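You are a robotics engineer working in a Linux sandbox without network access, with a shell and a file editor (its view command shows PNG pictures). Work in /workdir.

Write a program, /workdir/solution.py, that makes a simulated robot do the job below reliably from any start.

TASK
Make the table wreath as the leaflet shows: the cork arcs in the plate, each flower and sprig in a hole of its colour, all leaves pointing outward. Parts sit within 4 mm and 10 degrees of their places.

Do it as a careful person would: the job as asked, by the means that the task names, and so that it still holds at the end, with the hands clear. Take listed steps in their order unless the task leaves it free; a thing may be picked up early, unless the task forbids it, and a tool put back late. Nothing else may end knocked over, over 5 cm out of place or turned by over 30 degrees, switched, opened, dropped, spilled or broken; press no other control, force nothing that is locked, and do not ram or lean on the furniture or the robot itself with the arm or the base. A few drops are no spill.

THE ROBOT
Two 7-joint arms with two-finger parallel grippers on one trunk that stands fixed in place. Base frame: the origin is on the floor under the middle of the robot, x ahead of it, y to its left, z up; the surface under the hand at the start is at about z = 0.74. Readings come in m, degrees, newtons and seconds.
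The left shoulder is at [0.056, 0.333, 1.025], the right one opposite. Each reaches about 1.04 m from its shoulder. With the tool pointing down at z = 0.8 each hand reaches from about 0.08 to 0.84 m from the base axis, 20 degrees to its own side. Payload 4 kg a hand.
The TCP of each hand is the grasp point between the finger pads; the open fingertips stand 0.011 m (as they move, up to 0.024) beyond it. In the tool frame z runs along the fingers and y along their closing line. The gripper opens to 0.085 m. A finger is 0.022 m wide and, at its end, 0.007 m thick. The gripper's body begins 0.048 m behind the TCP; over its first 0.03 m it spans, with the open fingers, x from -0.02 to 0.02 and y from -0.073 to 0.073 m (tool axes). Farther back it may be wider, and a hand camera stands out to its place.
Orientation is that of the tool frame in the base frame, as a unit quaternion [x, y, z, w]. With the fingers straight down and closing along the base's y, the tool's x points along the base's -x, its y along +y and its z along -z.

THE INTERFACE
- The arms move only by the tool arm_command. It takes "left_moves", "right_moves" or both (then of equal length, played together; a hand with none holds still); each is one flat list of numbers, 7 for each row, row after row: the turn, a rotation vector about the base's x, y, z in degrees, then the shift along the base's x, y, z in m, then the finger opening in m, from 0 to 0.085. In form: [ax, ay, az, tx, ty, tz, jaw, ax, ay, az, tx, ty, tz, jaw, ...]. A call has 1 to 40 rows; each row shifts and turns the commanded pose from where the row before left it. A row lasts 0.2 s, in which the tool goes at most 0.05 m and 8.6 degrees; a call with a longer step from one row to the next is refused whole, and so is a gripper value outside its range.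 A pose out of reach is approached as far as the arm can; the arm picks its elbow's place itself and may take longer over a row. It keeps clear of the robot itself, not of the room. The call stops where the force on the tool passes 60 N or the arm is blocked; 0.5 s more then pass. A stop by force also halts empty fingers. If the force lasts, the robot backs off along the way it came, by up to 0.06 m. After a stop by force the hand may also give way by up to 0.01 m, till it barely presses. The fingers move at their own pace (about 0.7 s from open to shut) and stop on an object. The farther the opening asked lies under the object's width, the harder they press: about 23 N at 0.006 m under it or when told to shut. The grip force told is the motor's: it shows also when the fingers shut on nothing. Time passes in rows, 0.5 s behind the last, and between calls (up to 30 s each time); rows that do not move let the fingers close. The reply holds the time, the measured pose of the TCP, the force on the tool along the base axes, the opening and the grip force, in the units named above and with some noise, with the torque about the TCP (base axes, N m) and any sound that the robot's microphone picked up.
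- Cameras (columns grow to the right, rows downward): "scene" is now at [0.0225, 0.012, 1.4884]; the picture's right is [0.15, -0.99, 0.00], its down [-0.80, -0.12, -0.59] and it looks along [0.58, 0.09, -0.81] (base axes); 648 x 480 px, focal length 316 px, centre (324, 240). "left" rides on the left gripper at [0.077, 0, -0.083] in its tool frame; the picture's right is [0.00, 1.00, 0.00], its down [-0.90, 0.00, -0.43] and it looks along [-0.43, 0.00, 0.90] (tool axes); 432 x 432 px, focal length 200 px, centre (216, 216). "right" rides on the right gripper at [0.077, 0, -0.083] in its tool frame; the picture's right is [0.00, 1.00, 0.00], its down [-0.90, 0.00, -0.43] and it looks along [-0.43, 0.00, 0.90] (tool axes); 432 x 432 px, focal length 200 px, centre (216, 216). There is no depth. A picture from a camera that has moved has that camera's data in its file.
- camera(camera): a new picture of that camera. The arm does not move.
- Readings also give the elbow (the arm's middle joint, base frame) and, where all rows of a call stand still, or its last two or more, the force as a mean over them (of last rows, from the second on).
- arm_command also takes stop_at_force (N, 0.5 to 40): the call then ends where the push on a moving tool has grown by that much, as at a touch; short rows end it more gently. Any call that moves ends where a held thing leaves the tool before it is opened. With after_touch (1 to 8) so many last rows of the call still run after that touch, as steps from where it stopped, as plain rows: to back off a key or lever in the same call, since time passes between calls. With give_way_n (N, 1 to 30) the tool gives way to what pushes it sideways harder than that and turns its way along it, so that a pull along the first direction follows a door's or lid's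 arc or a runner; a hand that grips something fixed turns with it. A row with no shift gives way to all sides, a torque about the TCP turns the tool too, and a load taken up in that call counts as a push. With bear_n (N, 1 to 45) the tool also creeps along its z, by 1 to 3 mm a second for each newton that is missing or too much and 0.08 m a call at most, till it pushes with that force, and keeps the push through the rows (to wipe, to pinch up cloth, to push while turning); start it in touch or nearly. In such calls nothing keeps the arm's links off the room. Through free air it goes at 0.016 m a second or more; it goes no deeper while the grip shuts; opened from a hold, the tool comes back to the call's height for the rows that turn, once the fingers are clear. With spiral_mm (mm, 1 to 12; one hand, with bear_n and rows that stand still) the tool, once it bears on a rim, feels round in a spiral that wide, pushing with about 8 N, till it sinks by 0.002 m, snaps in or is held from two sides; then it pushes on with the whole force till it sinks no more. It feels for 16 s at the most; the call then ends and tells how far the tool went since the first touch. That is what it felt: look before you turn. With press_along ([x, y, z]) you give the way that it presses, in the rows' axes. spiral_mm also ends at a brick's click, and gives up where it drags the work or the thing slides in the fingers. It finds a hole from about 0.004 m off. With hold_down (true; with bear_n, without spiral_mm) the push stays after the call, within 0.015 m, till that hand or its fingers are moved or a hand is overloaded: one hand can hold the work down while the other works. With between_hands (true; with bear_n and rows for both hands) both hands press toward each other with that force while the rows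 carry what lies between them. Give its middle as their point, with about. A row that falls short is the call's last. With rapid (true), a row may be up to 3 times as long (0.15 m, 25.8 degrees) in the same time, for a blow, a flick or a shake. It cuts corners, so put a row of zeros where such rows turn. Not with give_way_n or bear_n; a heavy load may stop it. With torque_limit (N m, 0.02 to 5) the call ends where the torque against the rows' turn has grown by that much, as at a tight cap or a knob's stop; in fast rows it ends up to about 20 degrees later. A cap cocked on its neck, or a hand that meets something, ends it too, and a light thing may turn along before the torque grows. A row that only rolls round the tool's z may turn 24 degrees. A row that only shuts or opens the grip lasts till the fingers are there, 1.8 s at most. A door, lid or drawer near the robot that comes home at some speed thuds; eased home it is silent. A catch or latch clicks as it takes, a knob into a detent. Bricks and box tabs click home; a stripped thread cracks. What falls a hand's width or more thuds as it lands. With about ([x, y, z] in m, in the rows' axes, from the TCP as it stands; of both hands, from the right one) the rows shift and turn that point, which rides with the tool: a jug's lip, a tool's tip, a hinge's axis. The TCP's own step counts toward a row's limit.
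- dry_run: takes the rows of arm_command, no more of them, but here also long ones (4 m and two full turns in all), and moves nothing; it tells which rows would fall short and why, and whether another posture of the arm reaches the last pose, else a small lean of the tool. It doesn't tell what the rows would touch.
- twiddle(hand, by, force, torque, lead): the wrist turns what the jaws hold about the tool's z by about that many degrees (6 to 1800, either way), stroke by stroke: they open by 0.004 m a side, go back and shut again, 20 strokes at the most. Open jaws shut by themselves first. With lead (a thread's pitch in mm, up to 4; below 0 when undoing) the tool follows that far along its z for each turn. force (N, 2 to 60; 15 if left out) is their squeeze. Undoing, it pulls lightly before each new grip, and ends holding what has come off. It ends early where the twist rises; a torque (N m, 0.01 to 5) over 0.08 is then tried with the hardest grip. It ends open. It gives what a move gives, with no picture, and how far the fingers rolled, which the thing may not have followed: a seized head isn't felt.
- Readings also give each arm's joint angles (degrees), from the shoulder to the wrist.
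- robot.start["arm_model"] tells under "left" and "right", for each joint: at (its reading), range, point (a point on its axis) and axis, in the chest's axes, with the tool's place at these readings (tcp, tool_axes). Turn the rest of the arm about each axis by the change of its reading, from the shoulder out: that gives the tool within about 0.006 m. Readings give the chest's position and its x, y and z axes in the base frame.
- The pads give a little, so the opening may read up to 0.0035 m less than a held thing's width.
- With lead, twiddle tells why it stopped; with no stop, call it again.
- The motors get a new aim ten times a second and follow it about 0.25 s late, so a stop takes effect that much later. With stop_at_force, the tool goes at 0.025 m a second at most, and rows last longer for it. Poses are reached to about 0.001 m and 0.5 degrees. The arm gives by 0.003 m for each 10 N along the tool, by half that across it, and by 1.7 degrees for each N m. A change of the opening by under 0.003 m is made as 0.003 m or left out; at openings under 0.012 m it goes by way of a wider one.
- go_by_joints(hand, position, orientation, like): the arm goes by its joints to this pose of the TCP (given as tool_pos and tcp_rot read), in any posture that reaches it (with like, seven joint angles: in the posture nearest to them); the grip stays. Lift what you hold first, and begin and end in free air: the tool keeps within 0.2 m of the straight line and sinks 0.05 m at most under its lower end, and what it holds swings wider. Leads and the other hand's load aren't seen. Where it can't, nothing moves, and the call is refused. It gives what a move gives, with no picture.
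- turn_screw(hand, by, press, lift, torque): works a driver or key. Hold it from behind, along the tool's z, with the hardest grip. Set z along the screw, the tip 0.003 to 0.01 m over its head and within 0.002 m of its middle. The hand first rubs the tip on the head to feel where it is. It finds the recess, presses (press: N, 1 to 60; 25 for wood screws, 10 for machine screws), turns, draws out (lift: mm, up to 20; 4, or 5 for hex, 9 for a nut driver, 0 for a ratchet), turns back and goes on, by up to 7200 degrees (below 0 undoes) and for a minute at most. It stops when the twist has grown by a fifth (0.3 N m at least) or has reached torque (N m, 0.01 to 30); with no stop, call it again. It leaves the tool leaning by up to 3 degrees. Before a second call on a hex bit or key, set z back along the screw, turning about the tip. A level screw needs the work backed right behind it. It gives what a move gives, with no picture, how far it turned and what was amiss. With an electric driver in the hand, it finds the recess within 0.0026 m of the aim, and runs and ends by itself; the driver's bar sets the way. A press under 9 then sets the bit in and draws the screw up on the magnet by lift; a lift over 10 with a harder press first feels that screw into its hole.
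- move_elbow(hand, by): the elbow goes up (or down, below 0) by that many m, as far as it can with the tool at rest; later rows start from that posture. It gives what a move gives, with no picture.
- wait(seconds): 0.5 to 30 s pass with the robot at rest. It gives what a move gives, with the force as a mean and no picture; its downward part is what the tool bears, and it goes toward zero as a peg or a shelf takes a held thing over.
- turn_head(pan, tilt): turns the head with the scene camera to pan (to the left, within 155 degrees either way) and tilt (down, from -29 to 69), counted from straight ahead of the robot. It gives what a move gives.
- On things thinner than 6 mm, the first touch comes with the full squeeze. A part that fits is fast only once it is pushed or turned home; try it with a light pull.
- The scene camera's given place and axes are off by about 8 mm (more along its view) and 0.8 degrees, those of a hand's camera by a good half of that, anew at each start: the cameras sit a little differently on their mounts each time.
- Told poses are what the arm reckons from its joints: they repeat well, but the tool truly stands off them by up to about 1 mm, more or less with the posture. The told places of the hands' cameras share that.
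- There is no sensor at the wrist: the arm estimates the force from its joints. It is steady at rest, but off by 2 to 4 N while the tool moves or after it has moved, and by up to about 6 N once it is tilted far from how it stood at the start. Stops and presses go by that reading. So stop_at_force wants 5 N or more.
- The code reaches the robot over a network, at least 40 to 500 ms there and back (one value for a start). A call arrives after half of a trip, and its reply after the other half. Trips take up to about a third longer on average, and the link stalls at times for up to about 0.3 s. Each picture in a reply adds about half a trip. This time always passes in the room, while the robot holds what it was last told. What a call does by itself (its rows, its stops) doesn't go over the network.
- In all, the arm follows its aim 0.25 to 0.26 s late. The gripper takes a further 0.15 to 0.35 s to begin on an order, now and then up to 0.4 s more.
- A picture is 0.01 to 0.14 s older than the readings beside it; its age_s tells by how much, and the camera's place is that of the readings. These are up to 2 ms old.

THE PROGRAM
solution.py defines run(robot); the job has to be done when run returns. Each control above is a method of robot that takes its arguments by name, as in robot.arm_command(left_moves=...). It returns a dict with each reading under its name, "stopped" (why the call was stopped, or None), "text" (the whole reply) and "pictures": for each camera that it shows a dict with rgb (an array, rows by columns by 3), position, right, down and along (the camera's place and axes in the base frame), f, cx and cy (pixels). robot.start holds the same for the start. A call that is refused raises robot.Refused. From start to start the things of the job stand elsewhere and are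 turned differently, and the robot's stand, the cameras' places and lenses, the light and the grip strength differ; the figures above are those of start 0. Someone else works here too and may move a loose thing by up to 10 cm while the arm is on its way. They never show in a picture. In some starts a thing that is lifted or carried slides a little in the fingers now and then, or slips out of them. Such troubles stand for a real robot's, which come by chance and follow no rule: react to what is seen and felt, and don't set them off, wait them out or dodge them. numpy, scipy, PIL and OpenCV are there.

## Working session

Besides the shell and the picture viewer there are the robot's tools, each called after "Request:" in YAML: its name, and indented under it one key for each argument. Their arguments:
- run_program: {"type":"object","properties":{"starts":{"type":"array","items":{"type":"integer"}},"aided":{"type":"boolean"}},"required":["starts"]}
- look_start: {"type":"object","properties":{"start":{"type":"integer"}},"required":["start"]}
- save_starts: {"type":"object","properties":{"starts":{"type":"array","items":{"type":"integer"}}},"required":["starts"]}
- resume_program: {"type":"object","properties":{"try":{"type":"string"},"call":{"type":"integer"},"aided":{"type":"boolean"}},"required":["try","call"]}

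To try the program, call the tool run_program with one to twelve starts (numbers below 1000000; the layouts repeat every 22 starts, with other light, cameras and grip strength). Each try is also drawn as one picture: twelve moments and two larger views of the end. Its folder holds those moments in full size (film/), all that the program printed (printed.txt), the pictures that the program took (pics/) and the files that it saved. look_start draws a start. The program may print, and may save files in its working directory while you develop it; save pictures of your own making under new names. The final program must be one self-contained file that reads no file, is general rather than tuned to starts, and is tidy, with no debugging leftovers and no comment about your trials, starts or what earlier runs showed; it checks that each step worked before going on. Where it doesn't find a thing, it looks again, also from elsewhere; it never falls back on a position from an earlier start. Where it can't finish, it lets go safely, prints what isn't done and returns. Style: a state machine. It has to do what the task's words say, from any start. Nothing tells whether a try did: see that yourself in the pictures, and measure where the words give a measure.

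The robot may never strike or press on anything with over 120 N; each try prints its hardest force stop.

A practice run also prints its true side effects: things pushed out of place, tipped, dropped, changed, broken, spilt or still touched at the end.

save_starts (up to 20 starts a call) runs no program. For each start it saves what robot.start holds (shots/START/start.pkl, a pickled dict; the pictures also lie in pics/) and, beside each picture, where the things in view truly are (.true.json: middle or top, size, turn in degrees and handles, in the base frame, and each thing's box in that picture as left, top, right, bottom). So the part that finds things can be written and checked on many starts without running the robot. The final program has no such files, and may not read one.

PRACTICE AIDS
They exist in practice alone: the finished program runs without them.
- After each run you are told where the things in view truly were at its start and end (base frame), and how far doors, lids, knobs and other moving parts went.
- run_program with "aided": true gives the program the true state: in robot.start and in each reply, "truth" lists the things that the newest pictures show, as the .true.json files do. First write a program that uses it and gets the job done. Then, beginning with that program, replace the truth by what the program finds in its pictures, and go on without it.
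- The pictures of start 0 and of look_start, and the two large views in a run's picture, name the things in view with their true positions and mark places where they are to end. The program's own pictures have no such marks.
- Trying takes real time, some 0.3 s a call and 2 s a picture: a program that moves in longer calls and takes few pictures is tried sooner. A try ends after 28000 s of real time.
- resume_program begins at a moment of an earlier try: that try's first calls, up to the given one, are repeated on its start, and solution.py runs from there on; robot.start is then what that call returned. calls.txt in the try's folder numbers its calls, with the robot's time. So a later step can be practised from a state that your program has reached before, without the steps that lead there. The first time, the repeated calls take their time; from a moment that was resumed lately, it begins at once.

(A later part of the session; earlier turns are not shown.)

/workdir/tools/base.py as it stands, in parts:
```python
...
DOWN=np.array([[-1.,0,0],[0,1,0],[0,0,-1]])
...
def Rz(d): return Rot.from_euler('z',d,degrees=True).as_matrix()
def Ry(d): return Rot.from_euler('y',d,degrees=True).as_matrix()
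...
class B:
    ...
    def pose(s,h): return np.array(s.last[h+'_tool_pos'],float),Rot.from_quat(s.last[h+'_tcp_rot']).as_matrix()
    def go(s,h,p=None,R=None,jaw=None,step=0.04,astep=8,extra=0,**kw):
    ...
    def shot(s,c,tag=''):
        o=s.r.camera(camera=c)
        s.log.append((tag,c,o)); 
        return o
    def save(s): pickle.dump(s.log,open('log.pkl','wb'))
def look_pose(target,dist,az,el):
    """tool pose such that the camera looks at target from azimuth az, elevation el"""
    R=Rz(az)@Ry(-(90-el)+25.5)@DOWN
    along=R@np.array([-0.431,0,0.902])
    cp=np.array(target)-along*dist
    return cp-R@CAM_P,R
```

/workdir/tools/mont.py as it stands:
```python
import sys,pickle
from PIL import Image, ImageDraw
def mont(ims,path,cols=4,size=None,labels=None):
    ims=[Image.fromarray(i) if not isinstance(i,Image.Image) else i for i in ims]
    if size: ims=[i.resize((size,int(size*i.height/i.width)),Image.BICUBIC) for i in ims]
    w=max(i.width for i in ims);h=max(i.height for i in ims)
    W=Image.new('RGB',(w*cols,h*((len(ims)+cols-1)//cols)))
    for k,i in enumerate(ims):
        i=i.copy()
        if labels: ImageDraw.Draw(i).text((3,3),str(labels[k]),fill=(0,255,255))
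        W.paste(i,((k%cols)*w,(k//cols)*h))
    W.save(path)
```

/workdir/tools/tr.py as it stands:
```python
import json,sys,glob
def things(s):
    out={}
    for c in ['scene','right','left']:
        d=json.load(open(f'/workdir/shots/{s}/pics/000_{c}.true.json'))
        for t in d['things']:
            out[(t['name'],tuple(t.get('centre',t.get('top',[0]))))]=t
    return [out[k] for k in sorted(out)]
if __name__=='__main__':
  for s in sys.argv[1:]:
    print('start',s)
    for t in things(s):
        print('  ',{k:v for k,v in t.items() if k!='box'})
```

View /workdir/tmp/a.png

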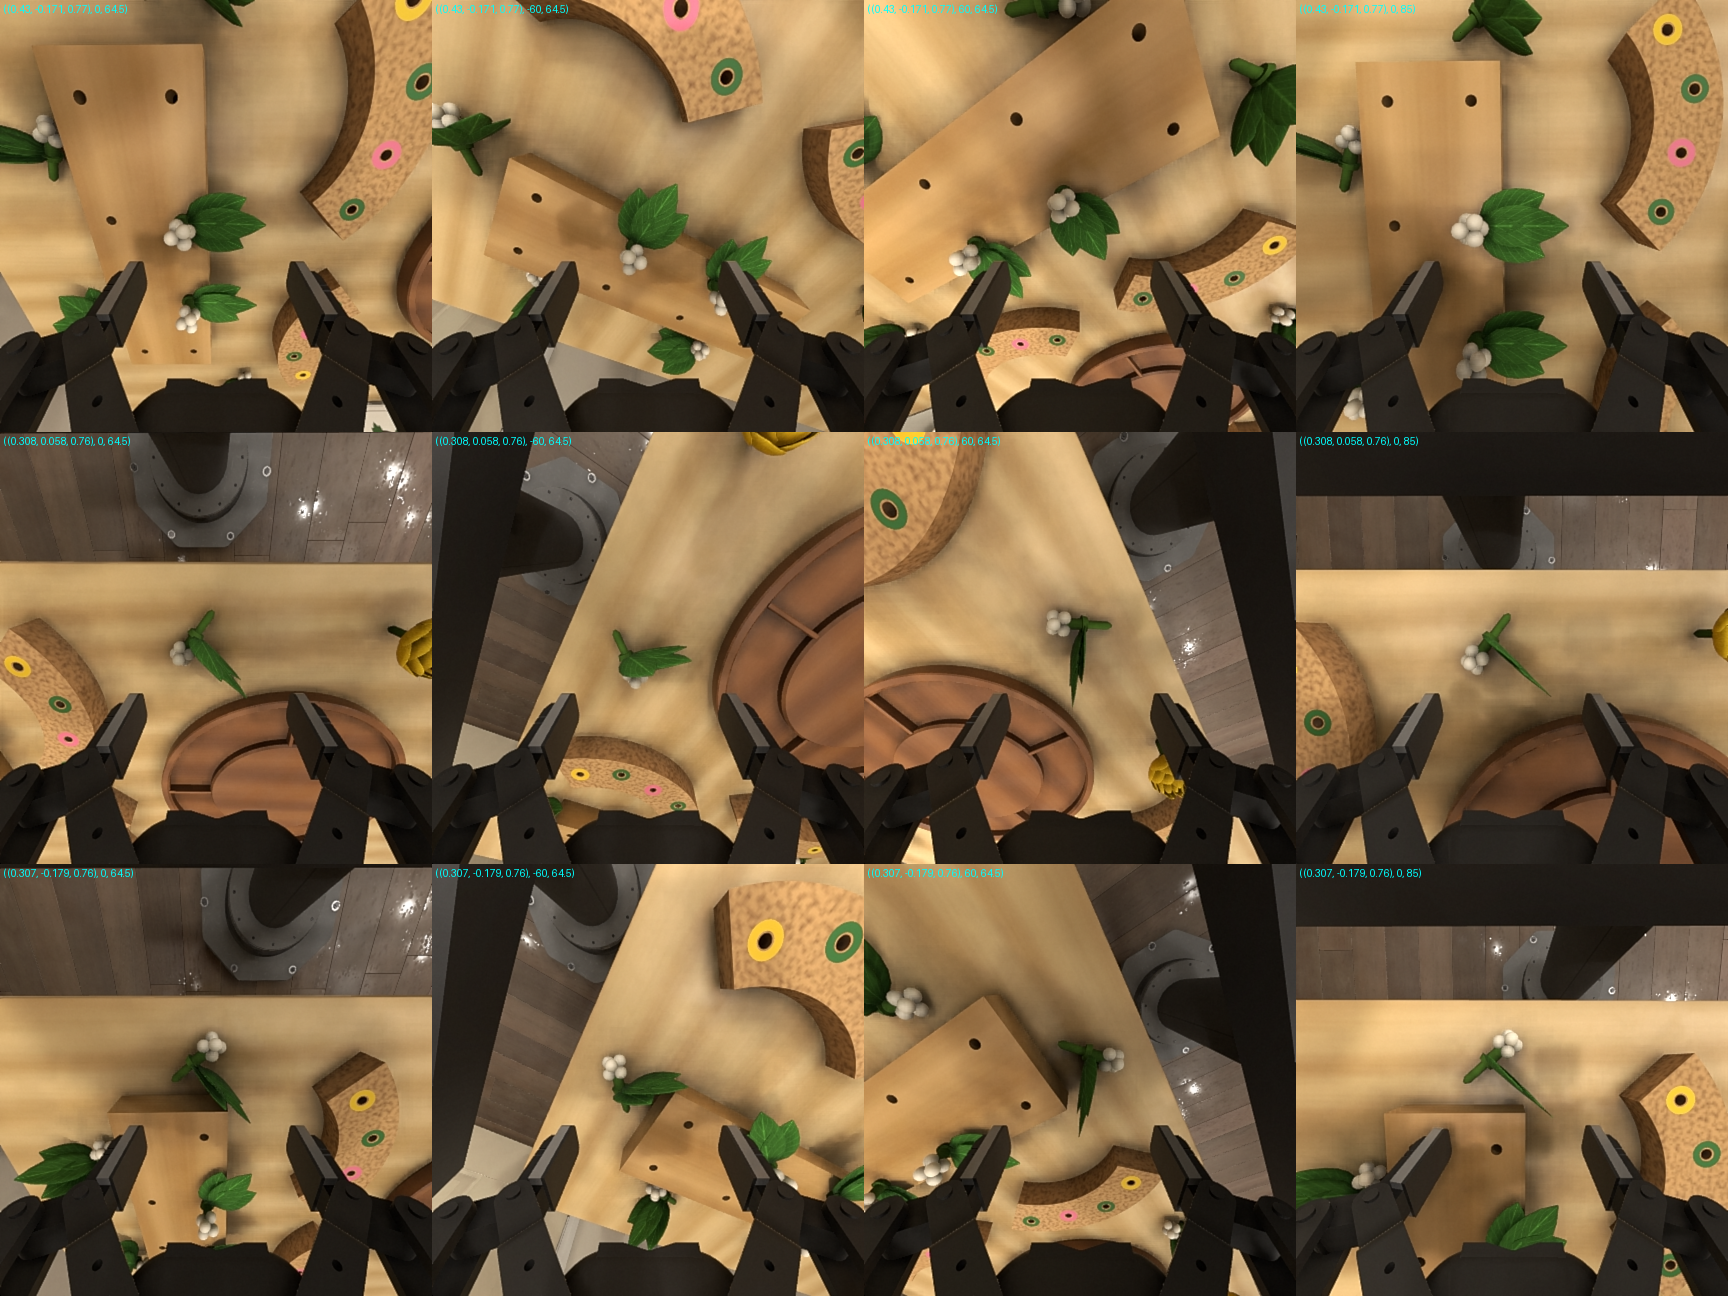

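View /workdir/tmp/b.png

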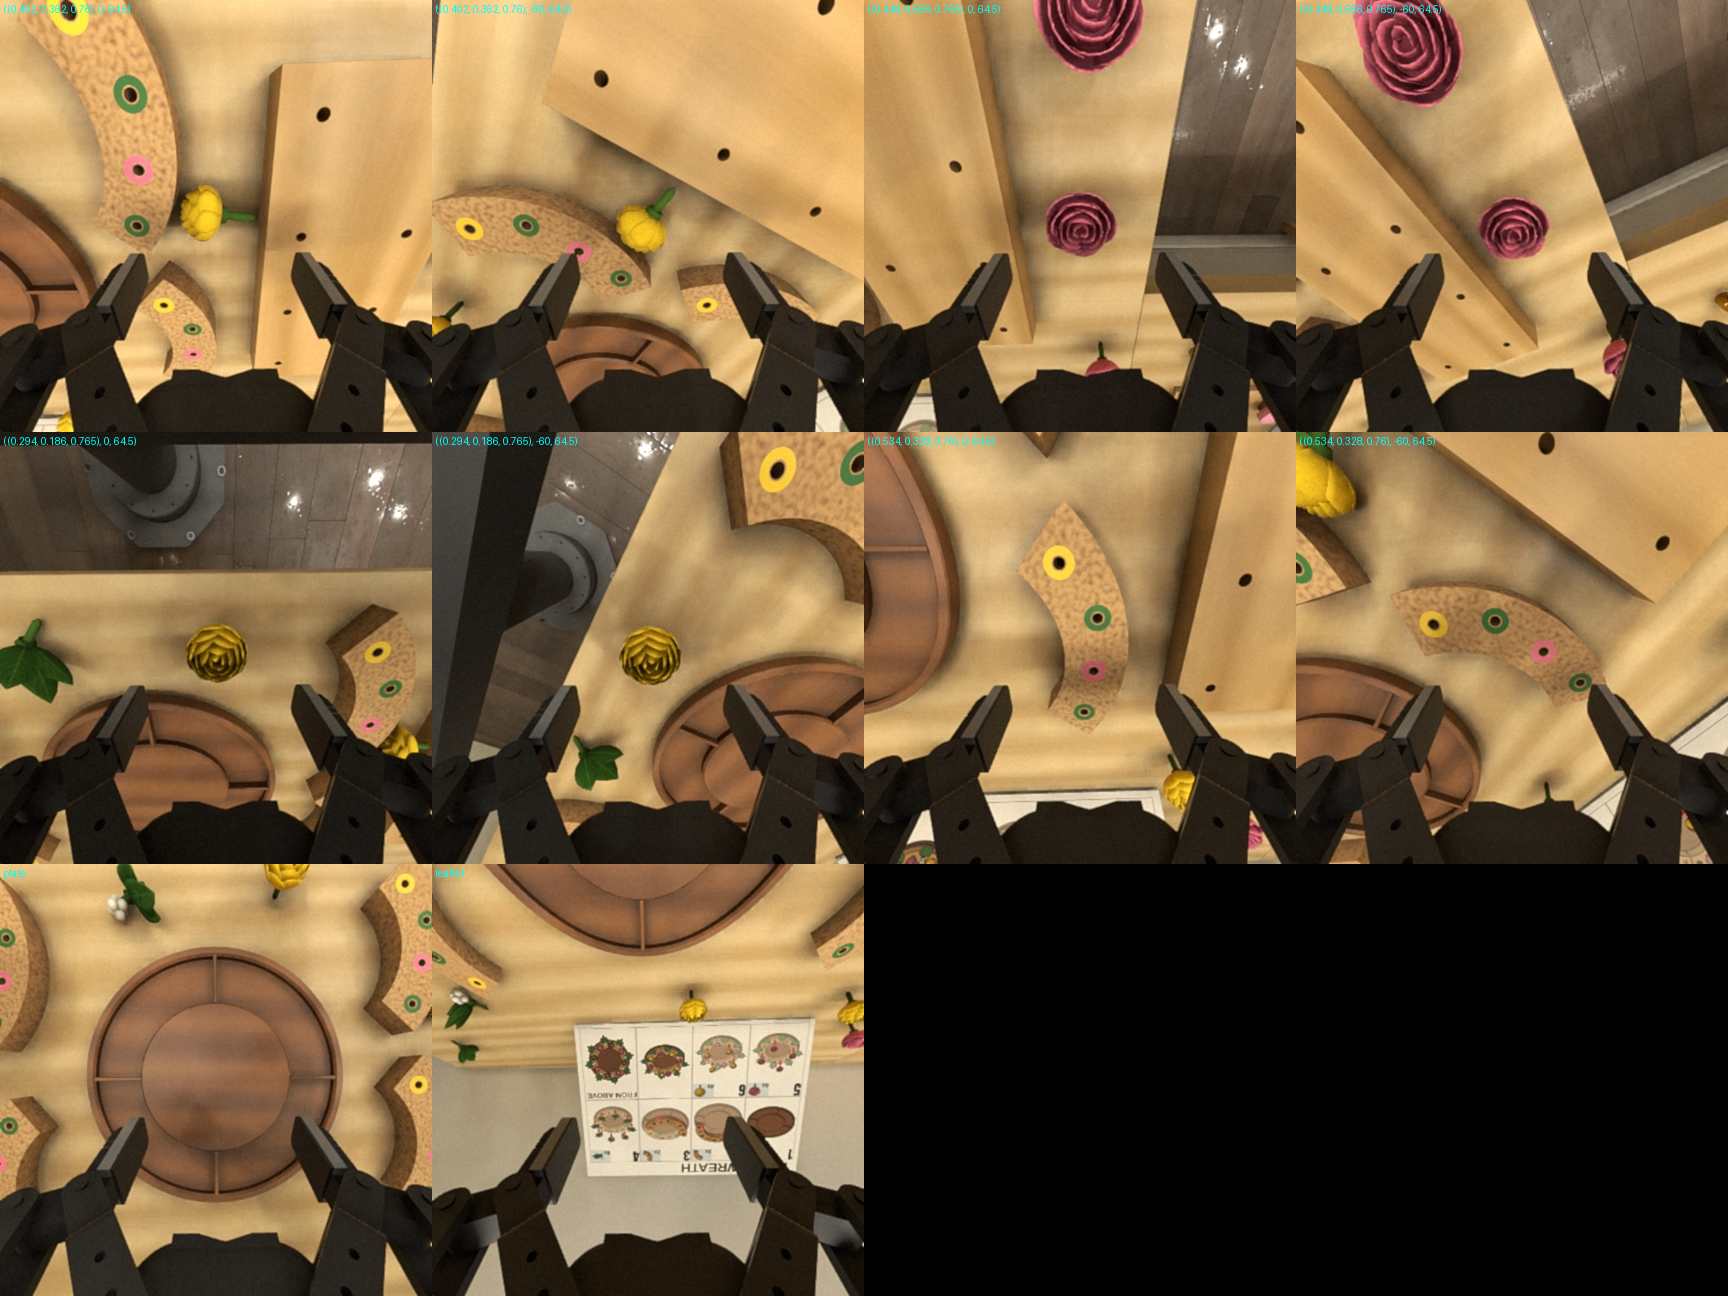

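```bash
cd /workdir && python3 - <<'E'
import sys,pickle; sys.path.insert(0,'/workdir/tools')
from mont import mont
L=pickle.load(open('/workdir/runs/004_start0/log.pkl','rb'))
ims=[o['pictures'][c]['rgb'] for t,c,o in L]
cr=[im[156:286,156:286] for im in [ims[1],ims[2],ims[3],ims[4],ims[5],ims[6],ims[7],ims[8],ims[11],ims[12],ims[13],ims[14]]]
mont(cr,'/workdir/tmp/a.png',size=440)
E
```

```text
(no output)
```

View /workdir/tmp/a.png

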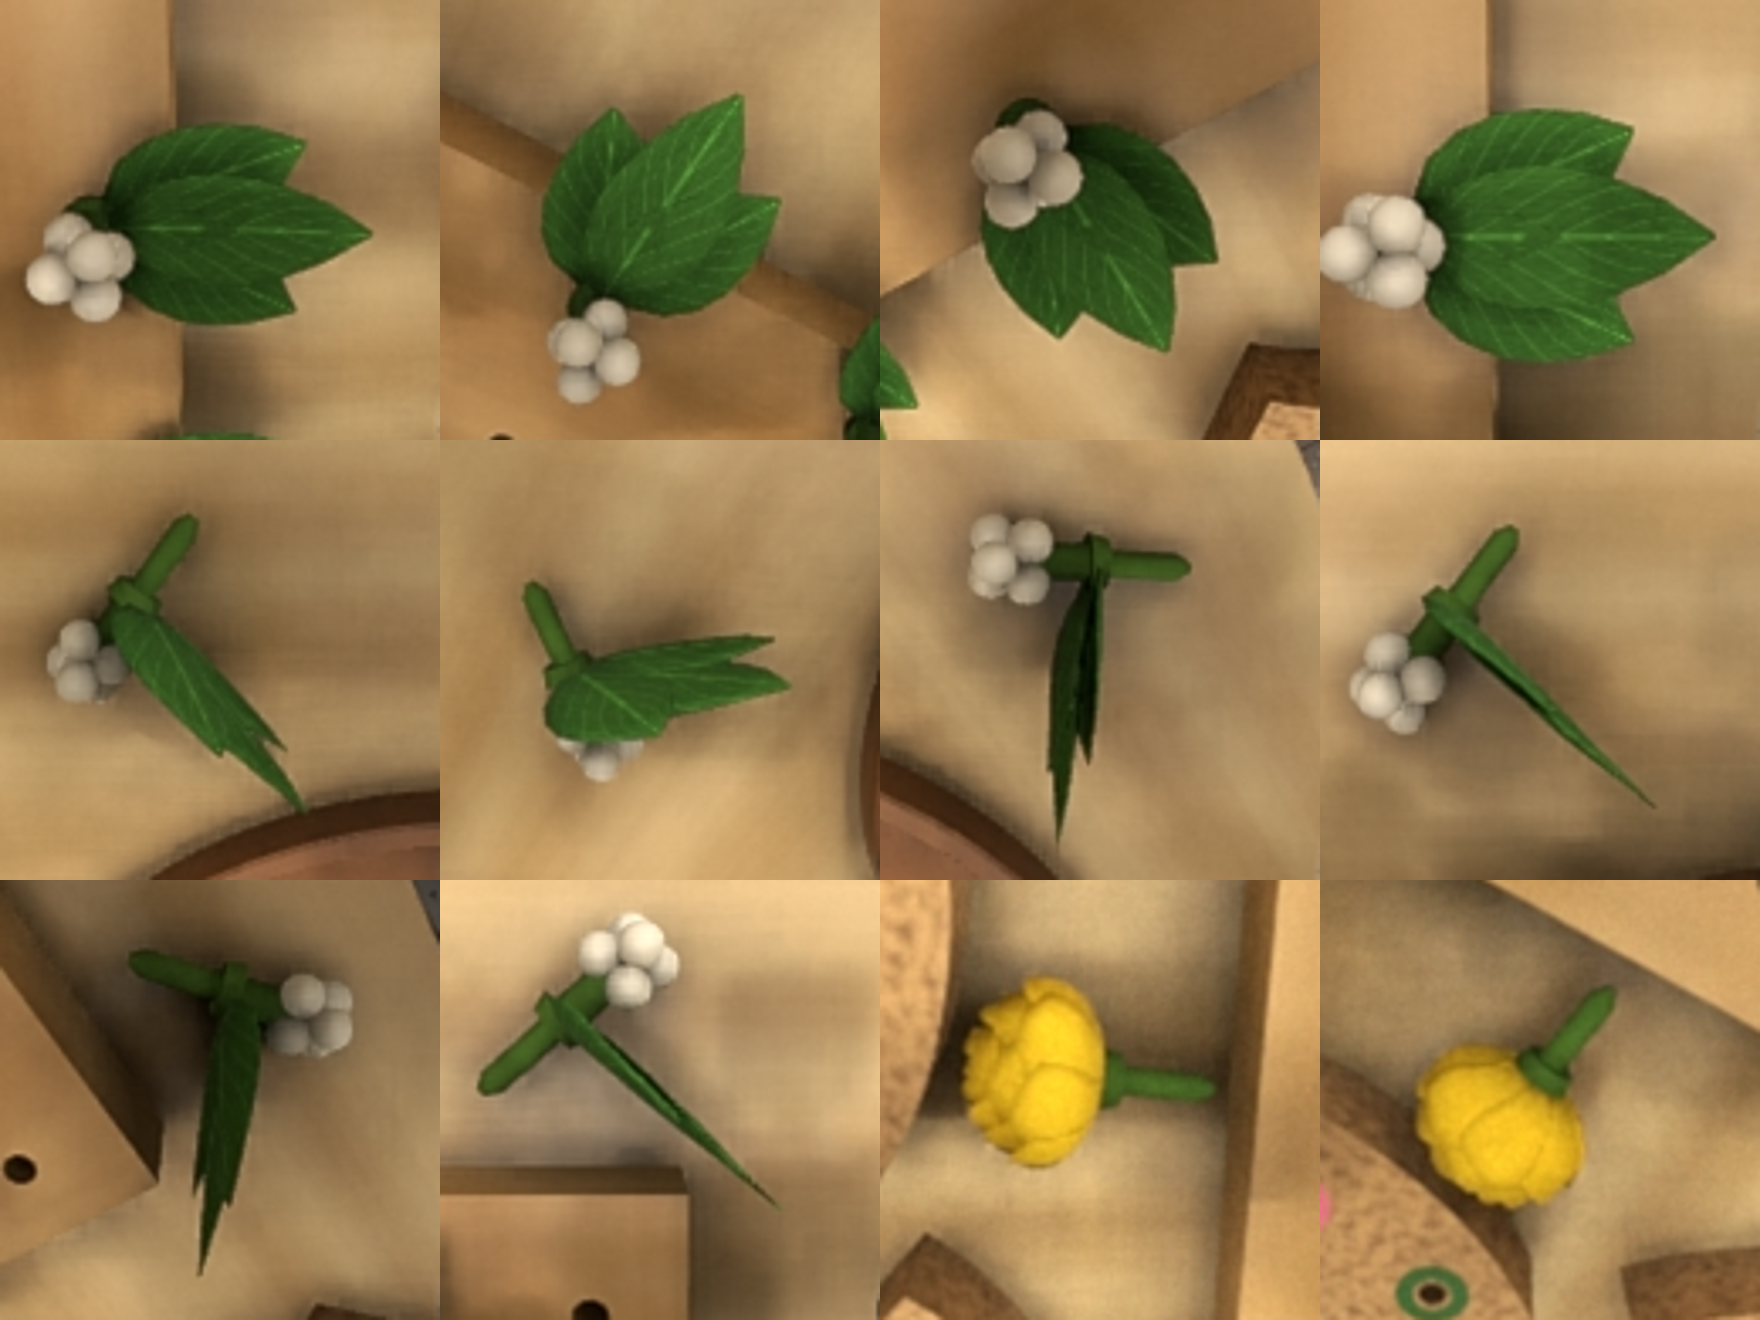

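View /workdir/runs/004_start0/film.png

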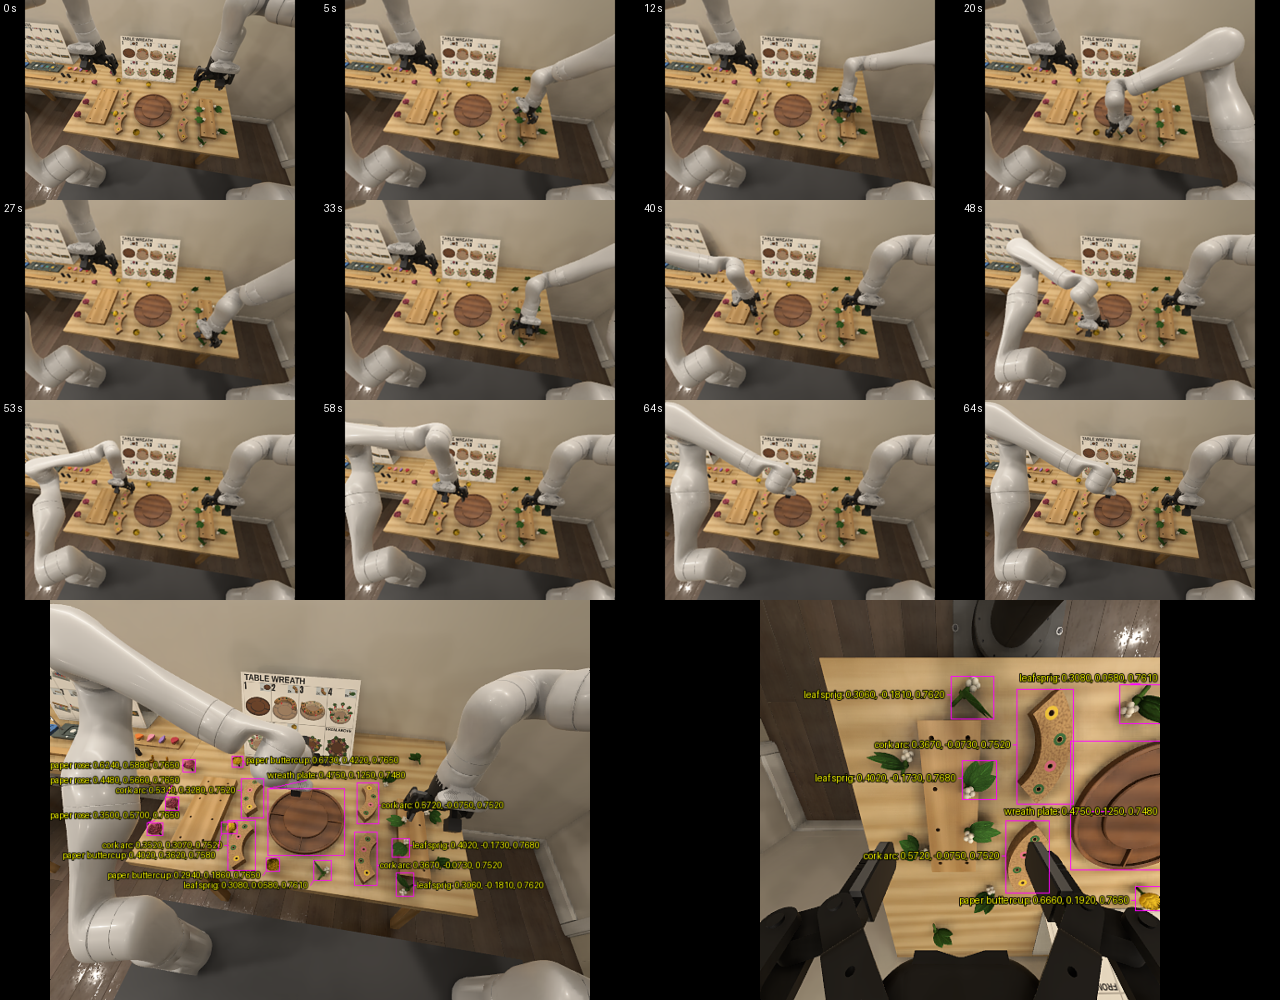

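```bash
cd /workdir
cat tools/base.py > solution.py; cat >> solution.py <<'E'
def run(robot):
    b=B(robot)
    t0=time.time()
    o=robot.dry_run(right_moves=[0,0,0,0.1,0,0,0.085, 0,0,170,0,0,0,0.085, 0,0,0,0.5,0,0,0.085]); print(o)
    o=robot.dry_run(right_moves=[0,0,0,0.1,0,0,0.085]); print(o)
    for h,c,sg in [('right',(0.47,-0.075,0.764),-1),('left',(0.44,0.32,0.764),1)]:
        for az,el,d in [(0,64.5,0.26),(0,95,0.22),(50*sg,50,0.25),(100*sg,80,0.2),(170*sg,64.5,0.22),(90*sg,45,0.3),(-25*sg,45,0.25)]:
            p,R=look_pose(c,d,az,el)
            if az*sg==170: b.go(h,p+[0,0,0.02],Rz(135*sg)@DOWN)
            b.go(h,p,R); b.shot(h,('cal',az,el))
        b.go(h,[0.42,0.1+sg*0.3,0.98],DOWN)
    for az,el,d,c in [(0,90,0.17,(0.475,0.125,0.75)),(-90,90,0.17,(0.475,0.125,0.75)),(-45,55,0.2,(0.475,0.125,0.75)),(0,55,0.2,(0.475,0.125,0.75)),(-90,55,0.2,(0.475,0.125,0.75)),(0,55,0.16,(0.56,0.125,0.75))]:
        p,R=look_pose(c,d,az,el); b.go('right',p,R); b.shot('right',('plate',az,el))
    b.go('right',[0.45,-0.1,0.95],DOWN)
    for az,el,d,c in [(0,90,0.2,(0.47,-0.2,0.76)),(-90,55,0.22,(0.47,-0.2,0.76)),(0,45,0.25,(0.47,-0.2,0.76))]:
        p,R=look_pose(c,d,az,el); b.go('right',p,R); b.shot('right',('rack',az,el))
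    b.go('right',[0.5,0.05,0.95],Ry(-40)@DOWN); b.shot('right','leaflet')
    b.go('right',[0.52,-0.15,0.95],Rz(50)@Ry(-40)@DOWN); b.shot('right','leaflet')
    b.go('right',[0.4,-0.25,0.98],DOWN)
    for az,el,d,c in [(0,90,0.2,(0.47,0.46,0.76)),(90,55,0.22,(0.47,0.46,0.76)),(0,45,0.25,(0.47,0.46,0.76))]:
        p,R=look_pose(c,d,az,el); b.go('left',p,R); b.shot('left',('rack',az,el))
    b.go('left',[0.45,0.2,0.95],DOWN)
    # gripper seen from the side by the other hand
    p,R=look_pose((0.45,0.2,1.02),0.27,90,0)
    print(p,R)
    o=robot.go_by_joints(hand='right',position=list(map(float,p)),orientation=list(map(float,Rot.from_matrix(R).as_quat()))); b.last=o; print(o['text'])
    b.shot('right',('grip',0,0.085,b.pose('left'))); b.shot('scene','s')
    b.go('left',jaw=0.0,extra=5); b.shot('right',('grip',0,0.0,b.pose('left')))
    b.go('left',R=Rz(90)@DOWN)
    for j in [0.0,0.02,0.04,0.06,0.085]:
        b.go('left',jaw=j,extra=5); b.shot('right',('grip',90,j,b.pose('left'))); b.shot('left',('own',j))
    b.save()
    print('real',time.time()-t0)
E
```

```text
(no output)
```

Request:
run_program:
  starts: [0]

```text
start 0: the program ran to its end; ended at 113 s after 86 calls; force stops 0; side effects: none; picture: runs/005_start0/film.png
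truly, at the start (base frame, m): wreath plate middle [0.475, 0.125, 0.748], turned -90.0 degrees; cork arc middle [0.352, 0.307, 0.752], turned 3.0 degrees; cork arc middle [0.534, 0.328, 0.752], turned 5.0 degrees; cork arc middle [0.367, -0.073, 0.752], turned -1.0 degrees; cork arc middle [0.572, -0.075, 0.752], turned 174.0 degrees; paper rose middle [0.35, 0.57, 0.765], turned -159.0 degrees; paper buttercup middle [0.294, 0.186, 0.765], turned -125.0 degrees; paper buttercup middle [0.666, 0.192, 0.765], turned -14.0 degrees; paper rose middle [0.624, 0.588, 0.765], turned 127.0 degrees; paper buttercup middle [0.673, 0.422, 0.765], turned -81.0 degrees; paper rose middle [0.448, 0.566, 0.765], turned 152.0 degrees; paper rose middle [0.748, 0.498, 0.765], turned -18.0 degrees; paper buttercup middle [0.402, 0.362, 0.758], turned 173.0 degrees; leaf sprig middle [0.307, -0.179, 0.762], turned 43.0 degrees; leaf sprig middle [0.308, 0.058, 0.761], turned 62.0 degrees; leaf sprig middle [0.43, -0.171, 0.768], turned 90.0 degrees
truly, at the end (base frame, m): wreath plate middle [0.475, 0.125, 0.748], turned -90.0 degrees; cork arc middle [0.352, 0.307, 0.752], turned 3.0 degrees; cork arc middle [0.534, 0.328, 0.752], turned 5.0 degrees; cork arc middle [0.367, -0.073, 0.752], turned -1.0 degrees; cork arc middle [0.572, -0.075, 0.752], turned 174.0 degrees; paper rose middle [0.35, 0.57, 0.765], turned -159.0 degrees; paper buttercup middle [0.294, 0.186, 0.765], turned -125.0 degrees; paper buttercup middle [0.666, 0.192, 0.765], turned -14.0 degrees; paper rose middle [0.624, 0.588, 0.765], turned 127.0 degrees; paper buttercup middle [0.673, 0.422, 0.765], turned -81.0 degrees; paper rose middle [0.448, 0.566, 0.765], turned 152.0 degrees; paper rose middle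 [0.748, 0.498, 0.765], turned -18.0 degrees; paper buttercup middle [0.402, 0.362, 0.758], turned 173.0 degrees; leaf sprig middle [0.307, -0.179, 0.762], turned 43.0 degrees; leaf sprig middle [0.308, 0.058, 0.761], turned 62.0 degrees; leaf sprig middle [0.43, -0.171, 0.768], turned 90.0 degrees
t [0.47   0.4234 0.8709] err mm [ 0.6 -0.3  0.7] deg 0.17 t 81.4 None F [1.2, 0.5, -0.3] op 0.0851 0.0 J [-32.6, 33.1, -38.8, 107.0, 38.0, 53.2, 63.4] []
go left [0.3934 0.46   0.8841] err mm [ 0.4  0.9 -0.3] deg 0.3 t 84.6 None F [0.0, -0.8, -1.0] op 0.0851 0.0 J [-84.0, 31.5, -73.6, 132.3, 56.9, 29.0, 149.7] []
go left [0.45 0.2  0.95] err mm [-1.1 -0.9 -0.9] deg 0.41 t 87.0 None F [-0.6, 1.6, -0.4] op 0.0851 0.1 J [-23.8, 35.6, -66.7, 99.9, 35.1, 68.7, 126.9] []
[0.45       0.03814974 1.05357947] [[-9.55926664e-17 -1.00000000e+00  2.00414193e-16]
 [-4.30511097e-01  2.22044605e-16  9.02585284e-01]
 [-9.02585284e-01  0.00000000e+00 -4.30511097e-01]]
t: 94.1
left_tool_pos: [0.4489, 0.1996, 0.9493]
left_tcp_rot: [-0.003, 1.0, 0.001, 0.0]
left_wrist_force: [0.4, 2.2, -1.3]
left_wrist_torque: [-0.16, 0.08, -0.34]
left_opening: 0.0851
left_grasp_force: 0.1
left_joint angles: [-24.0, 35.5, -66.8, 100.1, 35.1, 68.5, 127.0]
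left_elbow: [0.275, 0.4358, 1.3711]
right_tool_pos: [0.4496, 0.0378, 1.0538]
right_tcp_rot: [-0.596, 0.598, 0.379, 0.378]
right_wrist_force: [1.7, 2.3, 2.2]
right_wrist_torque: [-0.91, -0.15, 0.5]
right_opening: 0.0851
right_grasp_force: 0.1
right_joint angles: [11.4, 24.7, -1.7, 110.0, 100.9, -63.0, 129.0]
right_elbow: [0.2329, -0.3, 1.4069]
chest position: [0.0, 0.0, 1.0249]
chest axes: [[1.0, 0.0, 0.0], [0.0, 1.0, 0.0], [0.0, 0.0, 1.0]]
head pan, tilt: [8.7, 53.9]
go left [0.4489 0.1996 0.9493] err mm [0. 0. 0.] deg 0.0 t 97.5 None F [0.4, 2.1, -1.3] op 0.0 17.3 J [-24.0, 35.5, -66.8, 100.1, 35.1, 68.5, 127.0] []
go left [0.4489 0.1996 0.9493] err mm [ 0.5 -0.6  0.1] deg 0.46 t 100.7 None F [1.1, 1.7, 0.3] op 0.0 16.4 J [-11.7, 25.2, -42.1, 100.7, 18.9, 61.0, 53.1] []
go left [0.4494 0.199  0.9494] err mm [0.  0.1 0. ] deg 0.16 t 102.5 None F [1.1, 1.9, 0.1] op 0.0 16.6 J [-11.8, 25.2, -42.2, 100.7, 18.9, 61.0, 53.3] []
go left [0.4494 0.1991 0.9494] err mm [0. 0. 0.] deg 0.0 t 105.1 None F [1.1, 2.0, 0.0] op 0.02 0.2 J [-11.8, 25.2, -42.2, 100.7, 18.9, 61.0, 53.3] []
go left [0.4494 0.1991 0.9494] err mm [0. 0. 0.] deg 0.0 t 107.7 None F [1.1, 1.9, 0.0] op 0.04 0.0 J [-11.8, 25.2, -42.2, 100.7, 18.9, 61.0, 53.3] []
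go left [0.4494 0.1991 0.9494] err mm [0. 0. 0.] deg 0.0 t 110.4 None F [1.1, 2.0, 0.0] op 0.0601 0.0 J [-11.8, 25.2, -42.2, 100.7, 18.9, 61.0, 53.3] []
go left [0.4494 0.1991 0.9494] err mm [0. 0. 0.] deg 0.0 t 113.0 None F [1.1, 2.0, -0.1] op 0.0851 0.1 J [-11.8, 25.2, -42.2, 100.7, 18.9, 61.0, 53.3] []
real 61.61948204040527
```

```bash
cd /workdir && head -2 runs/005_start0/printed.txt | cut -c1-1500; grep '^go' runs/005_start0/printed.txt | head -32 | sed 's/None F.*J/J/' | cut -c1-150; python3 - <<'E'
import sys,pickle; sys.path.insert(0,'/workdir/tools')
from mont import mont
L=pickle.load(open('/workdir/runs/005_start0/log.pkl','rb'))
ims=[o['pictures'][c]['rgb'] for t,c,o in L]
print([(i,str(l[0])[:22]) for i,l in enumerate(L)])
sel=[1,9,14,16,19,20,23,24,28,30,31,39]
mont([ims[i] for i in sel],'/workdir/tmp/a.png',labels=sel)
E
```

```text
{'stopped': None, 'text': 'right hand would fall short: row 2, 3 (row 2: joint 6, 7 at its end (1 is at the shoulder); short by 0.001 m and 108.0 degrees; no clear posture reaches the last pose from here)', 'right hand would fall short': 'row 2, 3 (row 2: joint 6, 7 at its end (1 is at the shoulder); short by 0.001 m and 108.0 degrees; no clear posture reaches the last pose from here)', 'pictures': {}}
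{'stopped': None, 'text': 'every row is in reach', 'every row is in reach': '', 'pictures': {}}
go right [ 0.4349 -0.075   0.9155] err mm [-0.1  0.8  0.2] deg 0.11 t 1.6 J [10.7, 32.1, -35.8, 95.6, 21.2, 59.3, 126.6] []
go right [ 0.5132 -0.075   0.8725] err mm [ 0.3 -0.3  0.1] deg 0.33 t 3.4 J [11.2, 64.0, -34.9, 47.4, 13.9, 100.6, 143.9] []
go right [ 0.4279 -0.0249  0.8943] err mm [ 0.6 -0.3  0.9] deg 0.59 t 6.0 J [39.9, 33.8, -13.9, 92.6, 25.9, 59.9, 63.7] []
go right [ 0.467  -0.0919  0.8603] err mm [-0.   0.1 -1.2] deg 0.54 t 8.4 J [9.2, 31.6, -17.6, 106.8, -6.9, 34.5, 62.3] []
go right [ 0.4875 -0.0719  0.8994] err mm [-1.   0.7 -0.7] deg 0.25 t 10.4 J [32.8, 33.5, 2.7, 88.6, -1.7, 57.9, 15.1] []
go right [ 0.4875 -0.0719  0.8794] err mm [-0.  -0.2  0.2] deg 0.35 t 12.1 J [37.8, 35.1, 11.1, 90.2, -7.9, 55.4, -14.0] []
go right [0.47   0.0369 0.9234] err mm [ 0.9 -0.3  0.7] deg 0.33 t 15.1 J [47.1, 49.6, -3.8, 55.6, 15.3, 89.9, 37.9] []
go right [ 0.4006 -0.1074  0.8881] err mm [-0.9  0.7  0.3] deg 0.25 t 18.9 J [10.9, 18.8, -31.3, 126.1, 39.7, 23.3, 130.8] []
go right [ 0.42 -0.2   0.98] err mm [-0.6 -0.5 -0.6] deg 0.65 t 20.5 J [-12.4, 18.8, -41.5, 102.2, 13.3, 63.9, 146.9] []
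go left [0.4049 0.32   0.9155] err mm [-0.5 -0.7 -0.5] deg 0.26 t 22.1 J [-50.4, 39.9, -80.6, 114.8, 44.2, 65.3, 130.8] []
go left [0.4832 0.32   0.8725] err mm [0.6 0.8 0.6] deg 0.25 t 23.9 J [-25.5, 63.9, -62.7, 72.1, 38.3, 100.5, 145.2] []
go left [0.3979 0.2699 0.8943] err mm [ 0.2 -0.3  0.9] deg 0.72 t 26.5 J [-18.3, 22.5, -51.7, 123.5, 44.4, 48.6, 66.6] []
go left [0.437  0.3369 0.8603] err mm [ 0.8 -0.1 -0.7] deg 0.4 t 28.9 J [-49.2, 36.1, -51.1, 115.1, 18.3, 40.5, 70.8] []
go left [0.4575 0.3169 0.8994] err mm [-0.3 -0.4  1. ] deg 0.31 t 30.8 J [-22.3, 26.0, -32.9, 107.7, 17.6, 51.2, 26.1] []
go left [0.4575 0.3169 0.8794] err mm [-0.4  0.2 -1.2] deg 0.26 t 32.4 J [-14.6, 26.4, -22.1, 109.5, 13.1, 46.7, -4.5] []
go left [0.44   0.2081 0.9234] err mm [-0.5  0.2  0.3] deg 0.38 t 35.4 J [5.6, 32.0, -37.6, 98.7, 35.4, 73.2, 33.1] []
go left [0.3706 0.3524 0.8881] err mm [0.4 0.  0.5] deg 0.28 t 39.2 J [-79.1, 37.2, -88.7, 137.5, 59.1, 35.1, 153.8] []
go left [0.42 0.4  0.98] err mm [-1.3 -0.9 -0.3] deg 0.28 t 40.8 J [-63.7, 34.4, -81.3, 104.2, 35.6, 73.4, 152.5] []
go right [0.5086 0.125  0.8119] err mm [-1.1 -6.6  3.6] deg 0.99 t 44.2 J [37.4, 84.0, -33.2, 2.5, 17.0, 112.9, 137.1] []
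go right [0.475  0.0914 0.8119] err mm [-0.3 -1.1 -0.5] deg 0.47 t 47.8 J [19.4, 47.5, -24.8, 93.6, -6.6, 26.5, 61.1] []
go right [0.4572 0.1428 0.8445] err mm [ 0.5  0.2 -0. ] deg 0.32 t 50.2 J [49.9, 54.0, -11.0, 60.1, 19.7, 69.6, 71.0] []
go right [0.4499 0.125  0.8445] err mm [-0.9  1.   0.4] deg 0.22 t 52.2 J [41.7, 48.2, -22.3, 75.7, 29.8, 56.6, 107.4] []
go right [0.475  0.1501 0.8445] err mm [ 0.8 -0.5 -0.1] deg 0.5 t 55.5 J [50.3, 61.2, -4.1, 43.4, 9.1, 82.8, 35.6] []
go right [0.5578 0.125  0.8118] err mm [-0.7 -0.5  0.7] deg 0.52 t 58.7 J [37.2, 58.7, -20.2, 58.6, 28.3, 60.3, 120.0] []
go right [ 0.45 -0.1   0.95] err mm [-0.5 -1.3 -0.2] deg 0.11 t 61.2 J [9.0, 28.1, -31.7, 92.9, 16.1, 63.5, 135.0] []
go right [ 0.5036 -0.2     0.8519] err mm [-0.2  0.1 -1.1] deg 0.55 t 62.6 J [-1.0, 53.7, -27.7, 70.4, 12.7, 84.6, 154.5] []
go right [ 0.47   -0.1634  0.8709] err mm [ 0.4 -0.5  1.8] deg 0.47 t 65.8 J [28.8, 32.4, 1.8, 97.6, 8.9, 55.0, 57.1] []
go right [ 0.3934 -0.2     0.8841] err mm [ 0.3  0.2 -0.8] deg 0.37 t 69.1 J [16.3, 13.0, -14.8, 133.6, 38.7, 20.8, 115.2] []
go right [0.5  0.05 0.95] err mm [ 0.1  0.2 -1.8] deg 0.34 t 71.3 J [53.6, 30.4, -5.7, 99.8, 58.9, 43.1, 79.4] []
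go right [ 0.52 -0.15  0.95] err mm [-0.8 -0.3  1.4] deg 0.16 t 73.7 J [12.1, 17.5, 9.7, 121.8, 106.8, -32.4, 108.1] []
go right [ 0.4  -0.25  0.98] err mm [0.6 0.5 0.5] deg 0.26 t 76.6 J [60.8, 14.0, 58.7, 109.8, 166.4, -63.4, 3.3] []
go left [0.5036 0.46   0.8519] err mm [-0.3  0.2 -0.3] deg 0.12 t 78.2 J [-37.1, 63.2, -57.2, 69.8, 43.6, 97.0, 162.2] []
[(0, "('cal', 0, 64.5)"), (1, "('cal', 0, 95)"), (2, "('cal', -50, 50)"), (3, "('cal', -100, 80)"), (4, "('cal', -170, 64.5)"), (5, "('cal', -90, 45)"), (6, "('cal', 25, 45)"), (7, "('cal', 0, 64.5)"), (8, "('cal', 0, 95)"), (9, "('cal', 50, 50)"), (10, "('cal', 100, 80)"), (11, "('cal', 170, 64.5)"), (12, "('cal', 90, 45)"), (13, "('cal', -25, 45)"), (14, "('plate', 0, 90)"), (15, "('plate', -90, 90)"), (16, "('plate', -45, 55)"), (17, "('plate', 0, 55)"), (18, "('plate', -90, 55)"), (19, "('plate', 0, 55)"), (20, "('rack', 0, 90)"), (21, "('rack', -90, 55)"), (22, "('rack', 0, 45)"), (23, 'leaflet'), (24, 'leaflet'), (25, "('rack', 0, 90)"), (26, "('rack', 90, 55)"), (27, "('rack', 0, 45)"), (28, "('grip', 0, 0.085, (ar"), (29, 's'), (30, "('grip', 0, 0.0, (arra"), (31, "('grip', 90, 0.0, (arr"), (32, "('own', 0.0)"), (33, "('grip', 90, 0.02, (ar"), (34, "('own', 0.02)"), (35, "('grip', 90, 0.04, (ar"), (36, "('own', 0.04)"), (37, "('grip', 90, 0.06, (ar"), (38, "('own', 0.06)"), (39, "('grip', 90, 0.085, (a"), (40, "('own', 0.085)")]
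```

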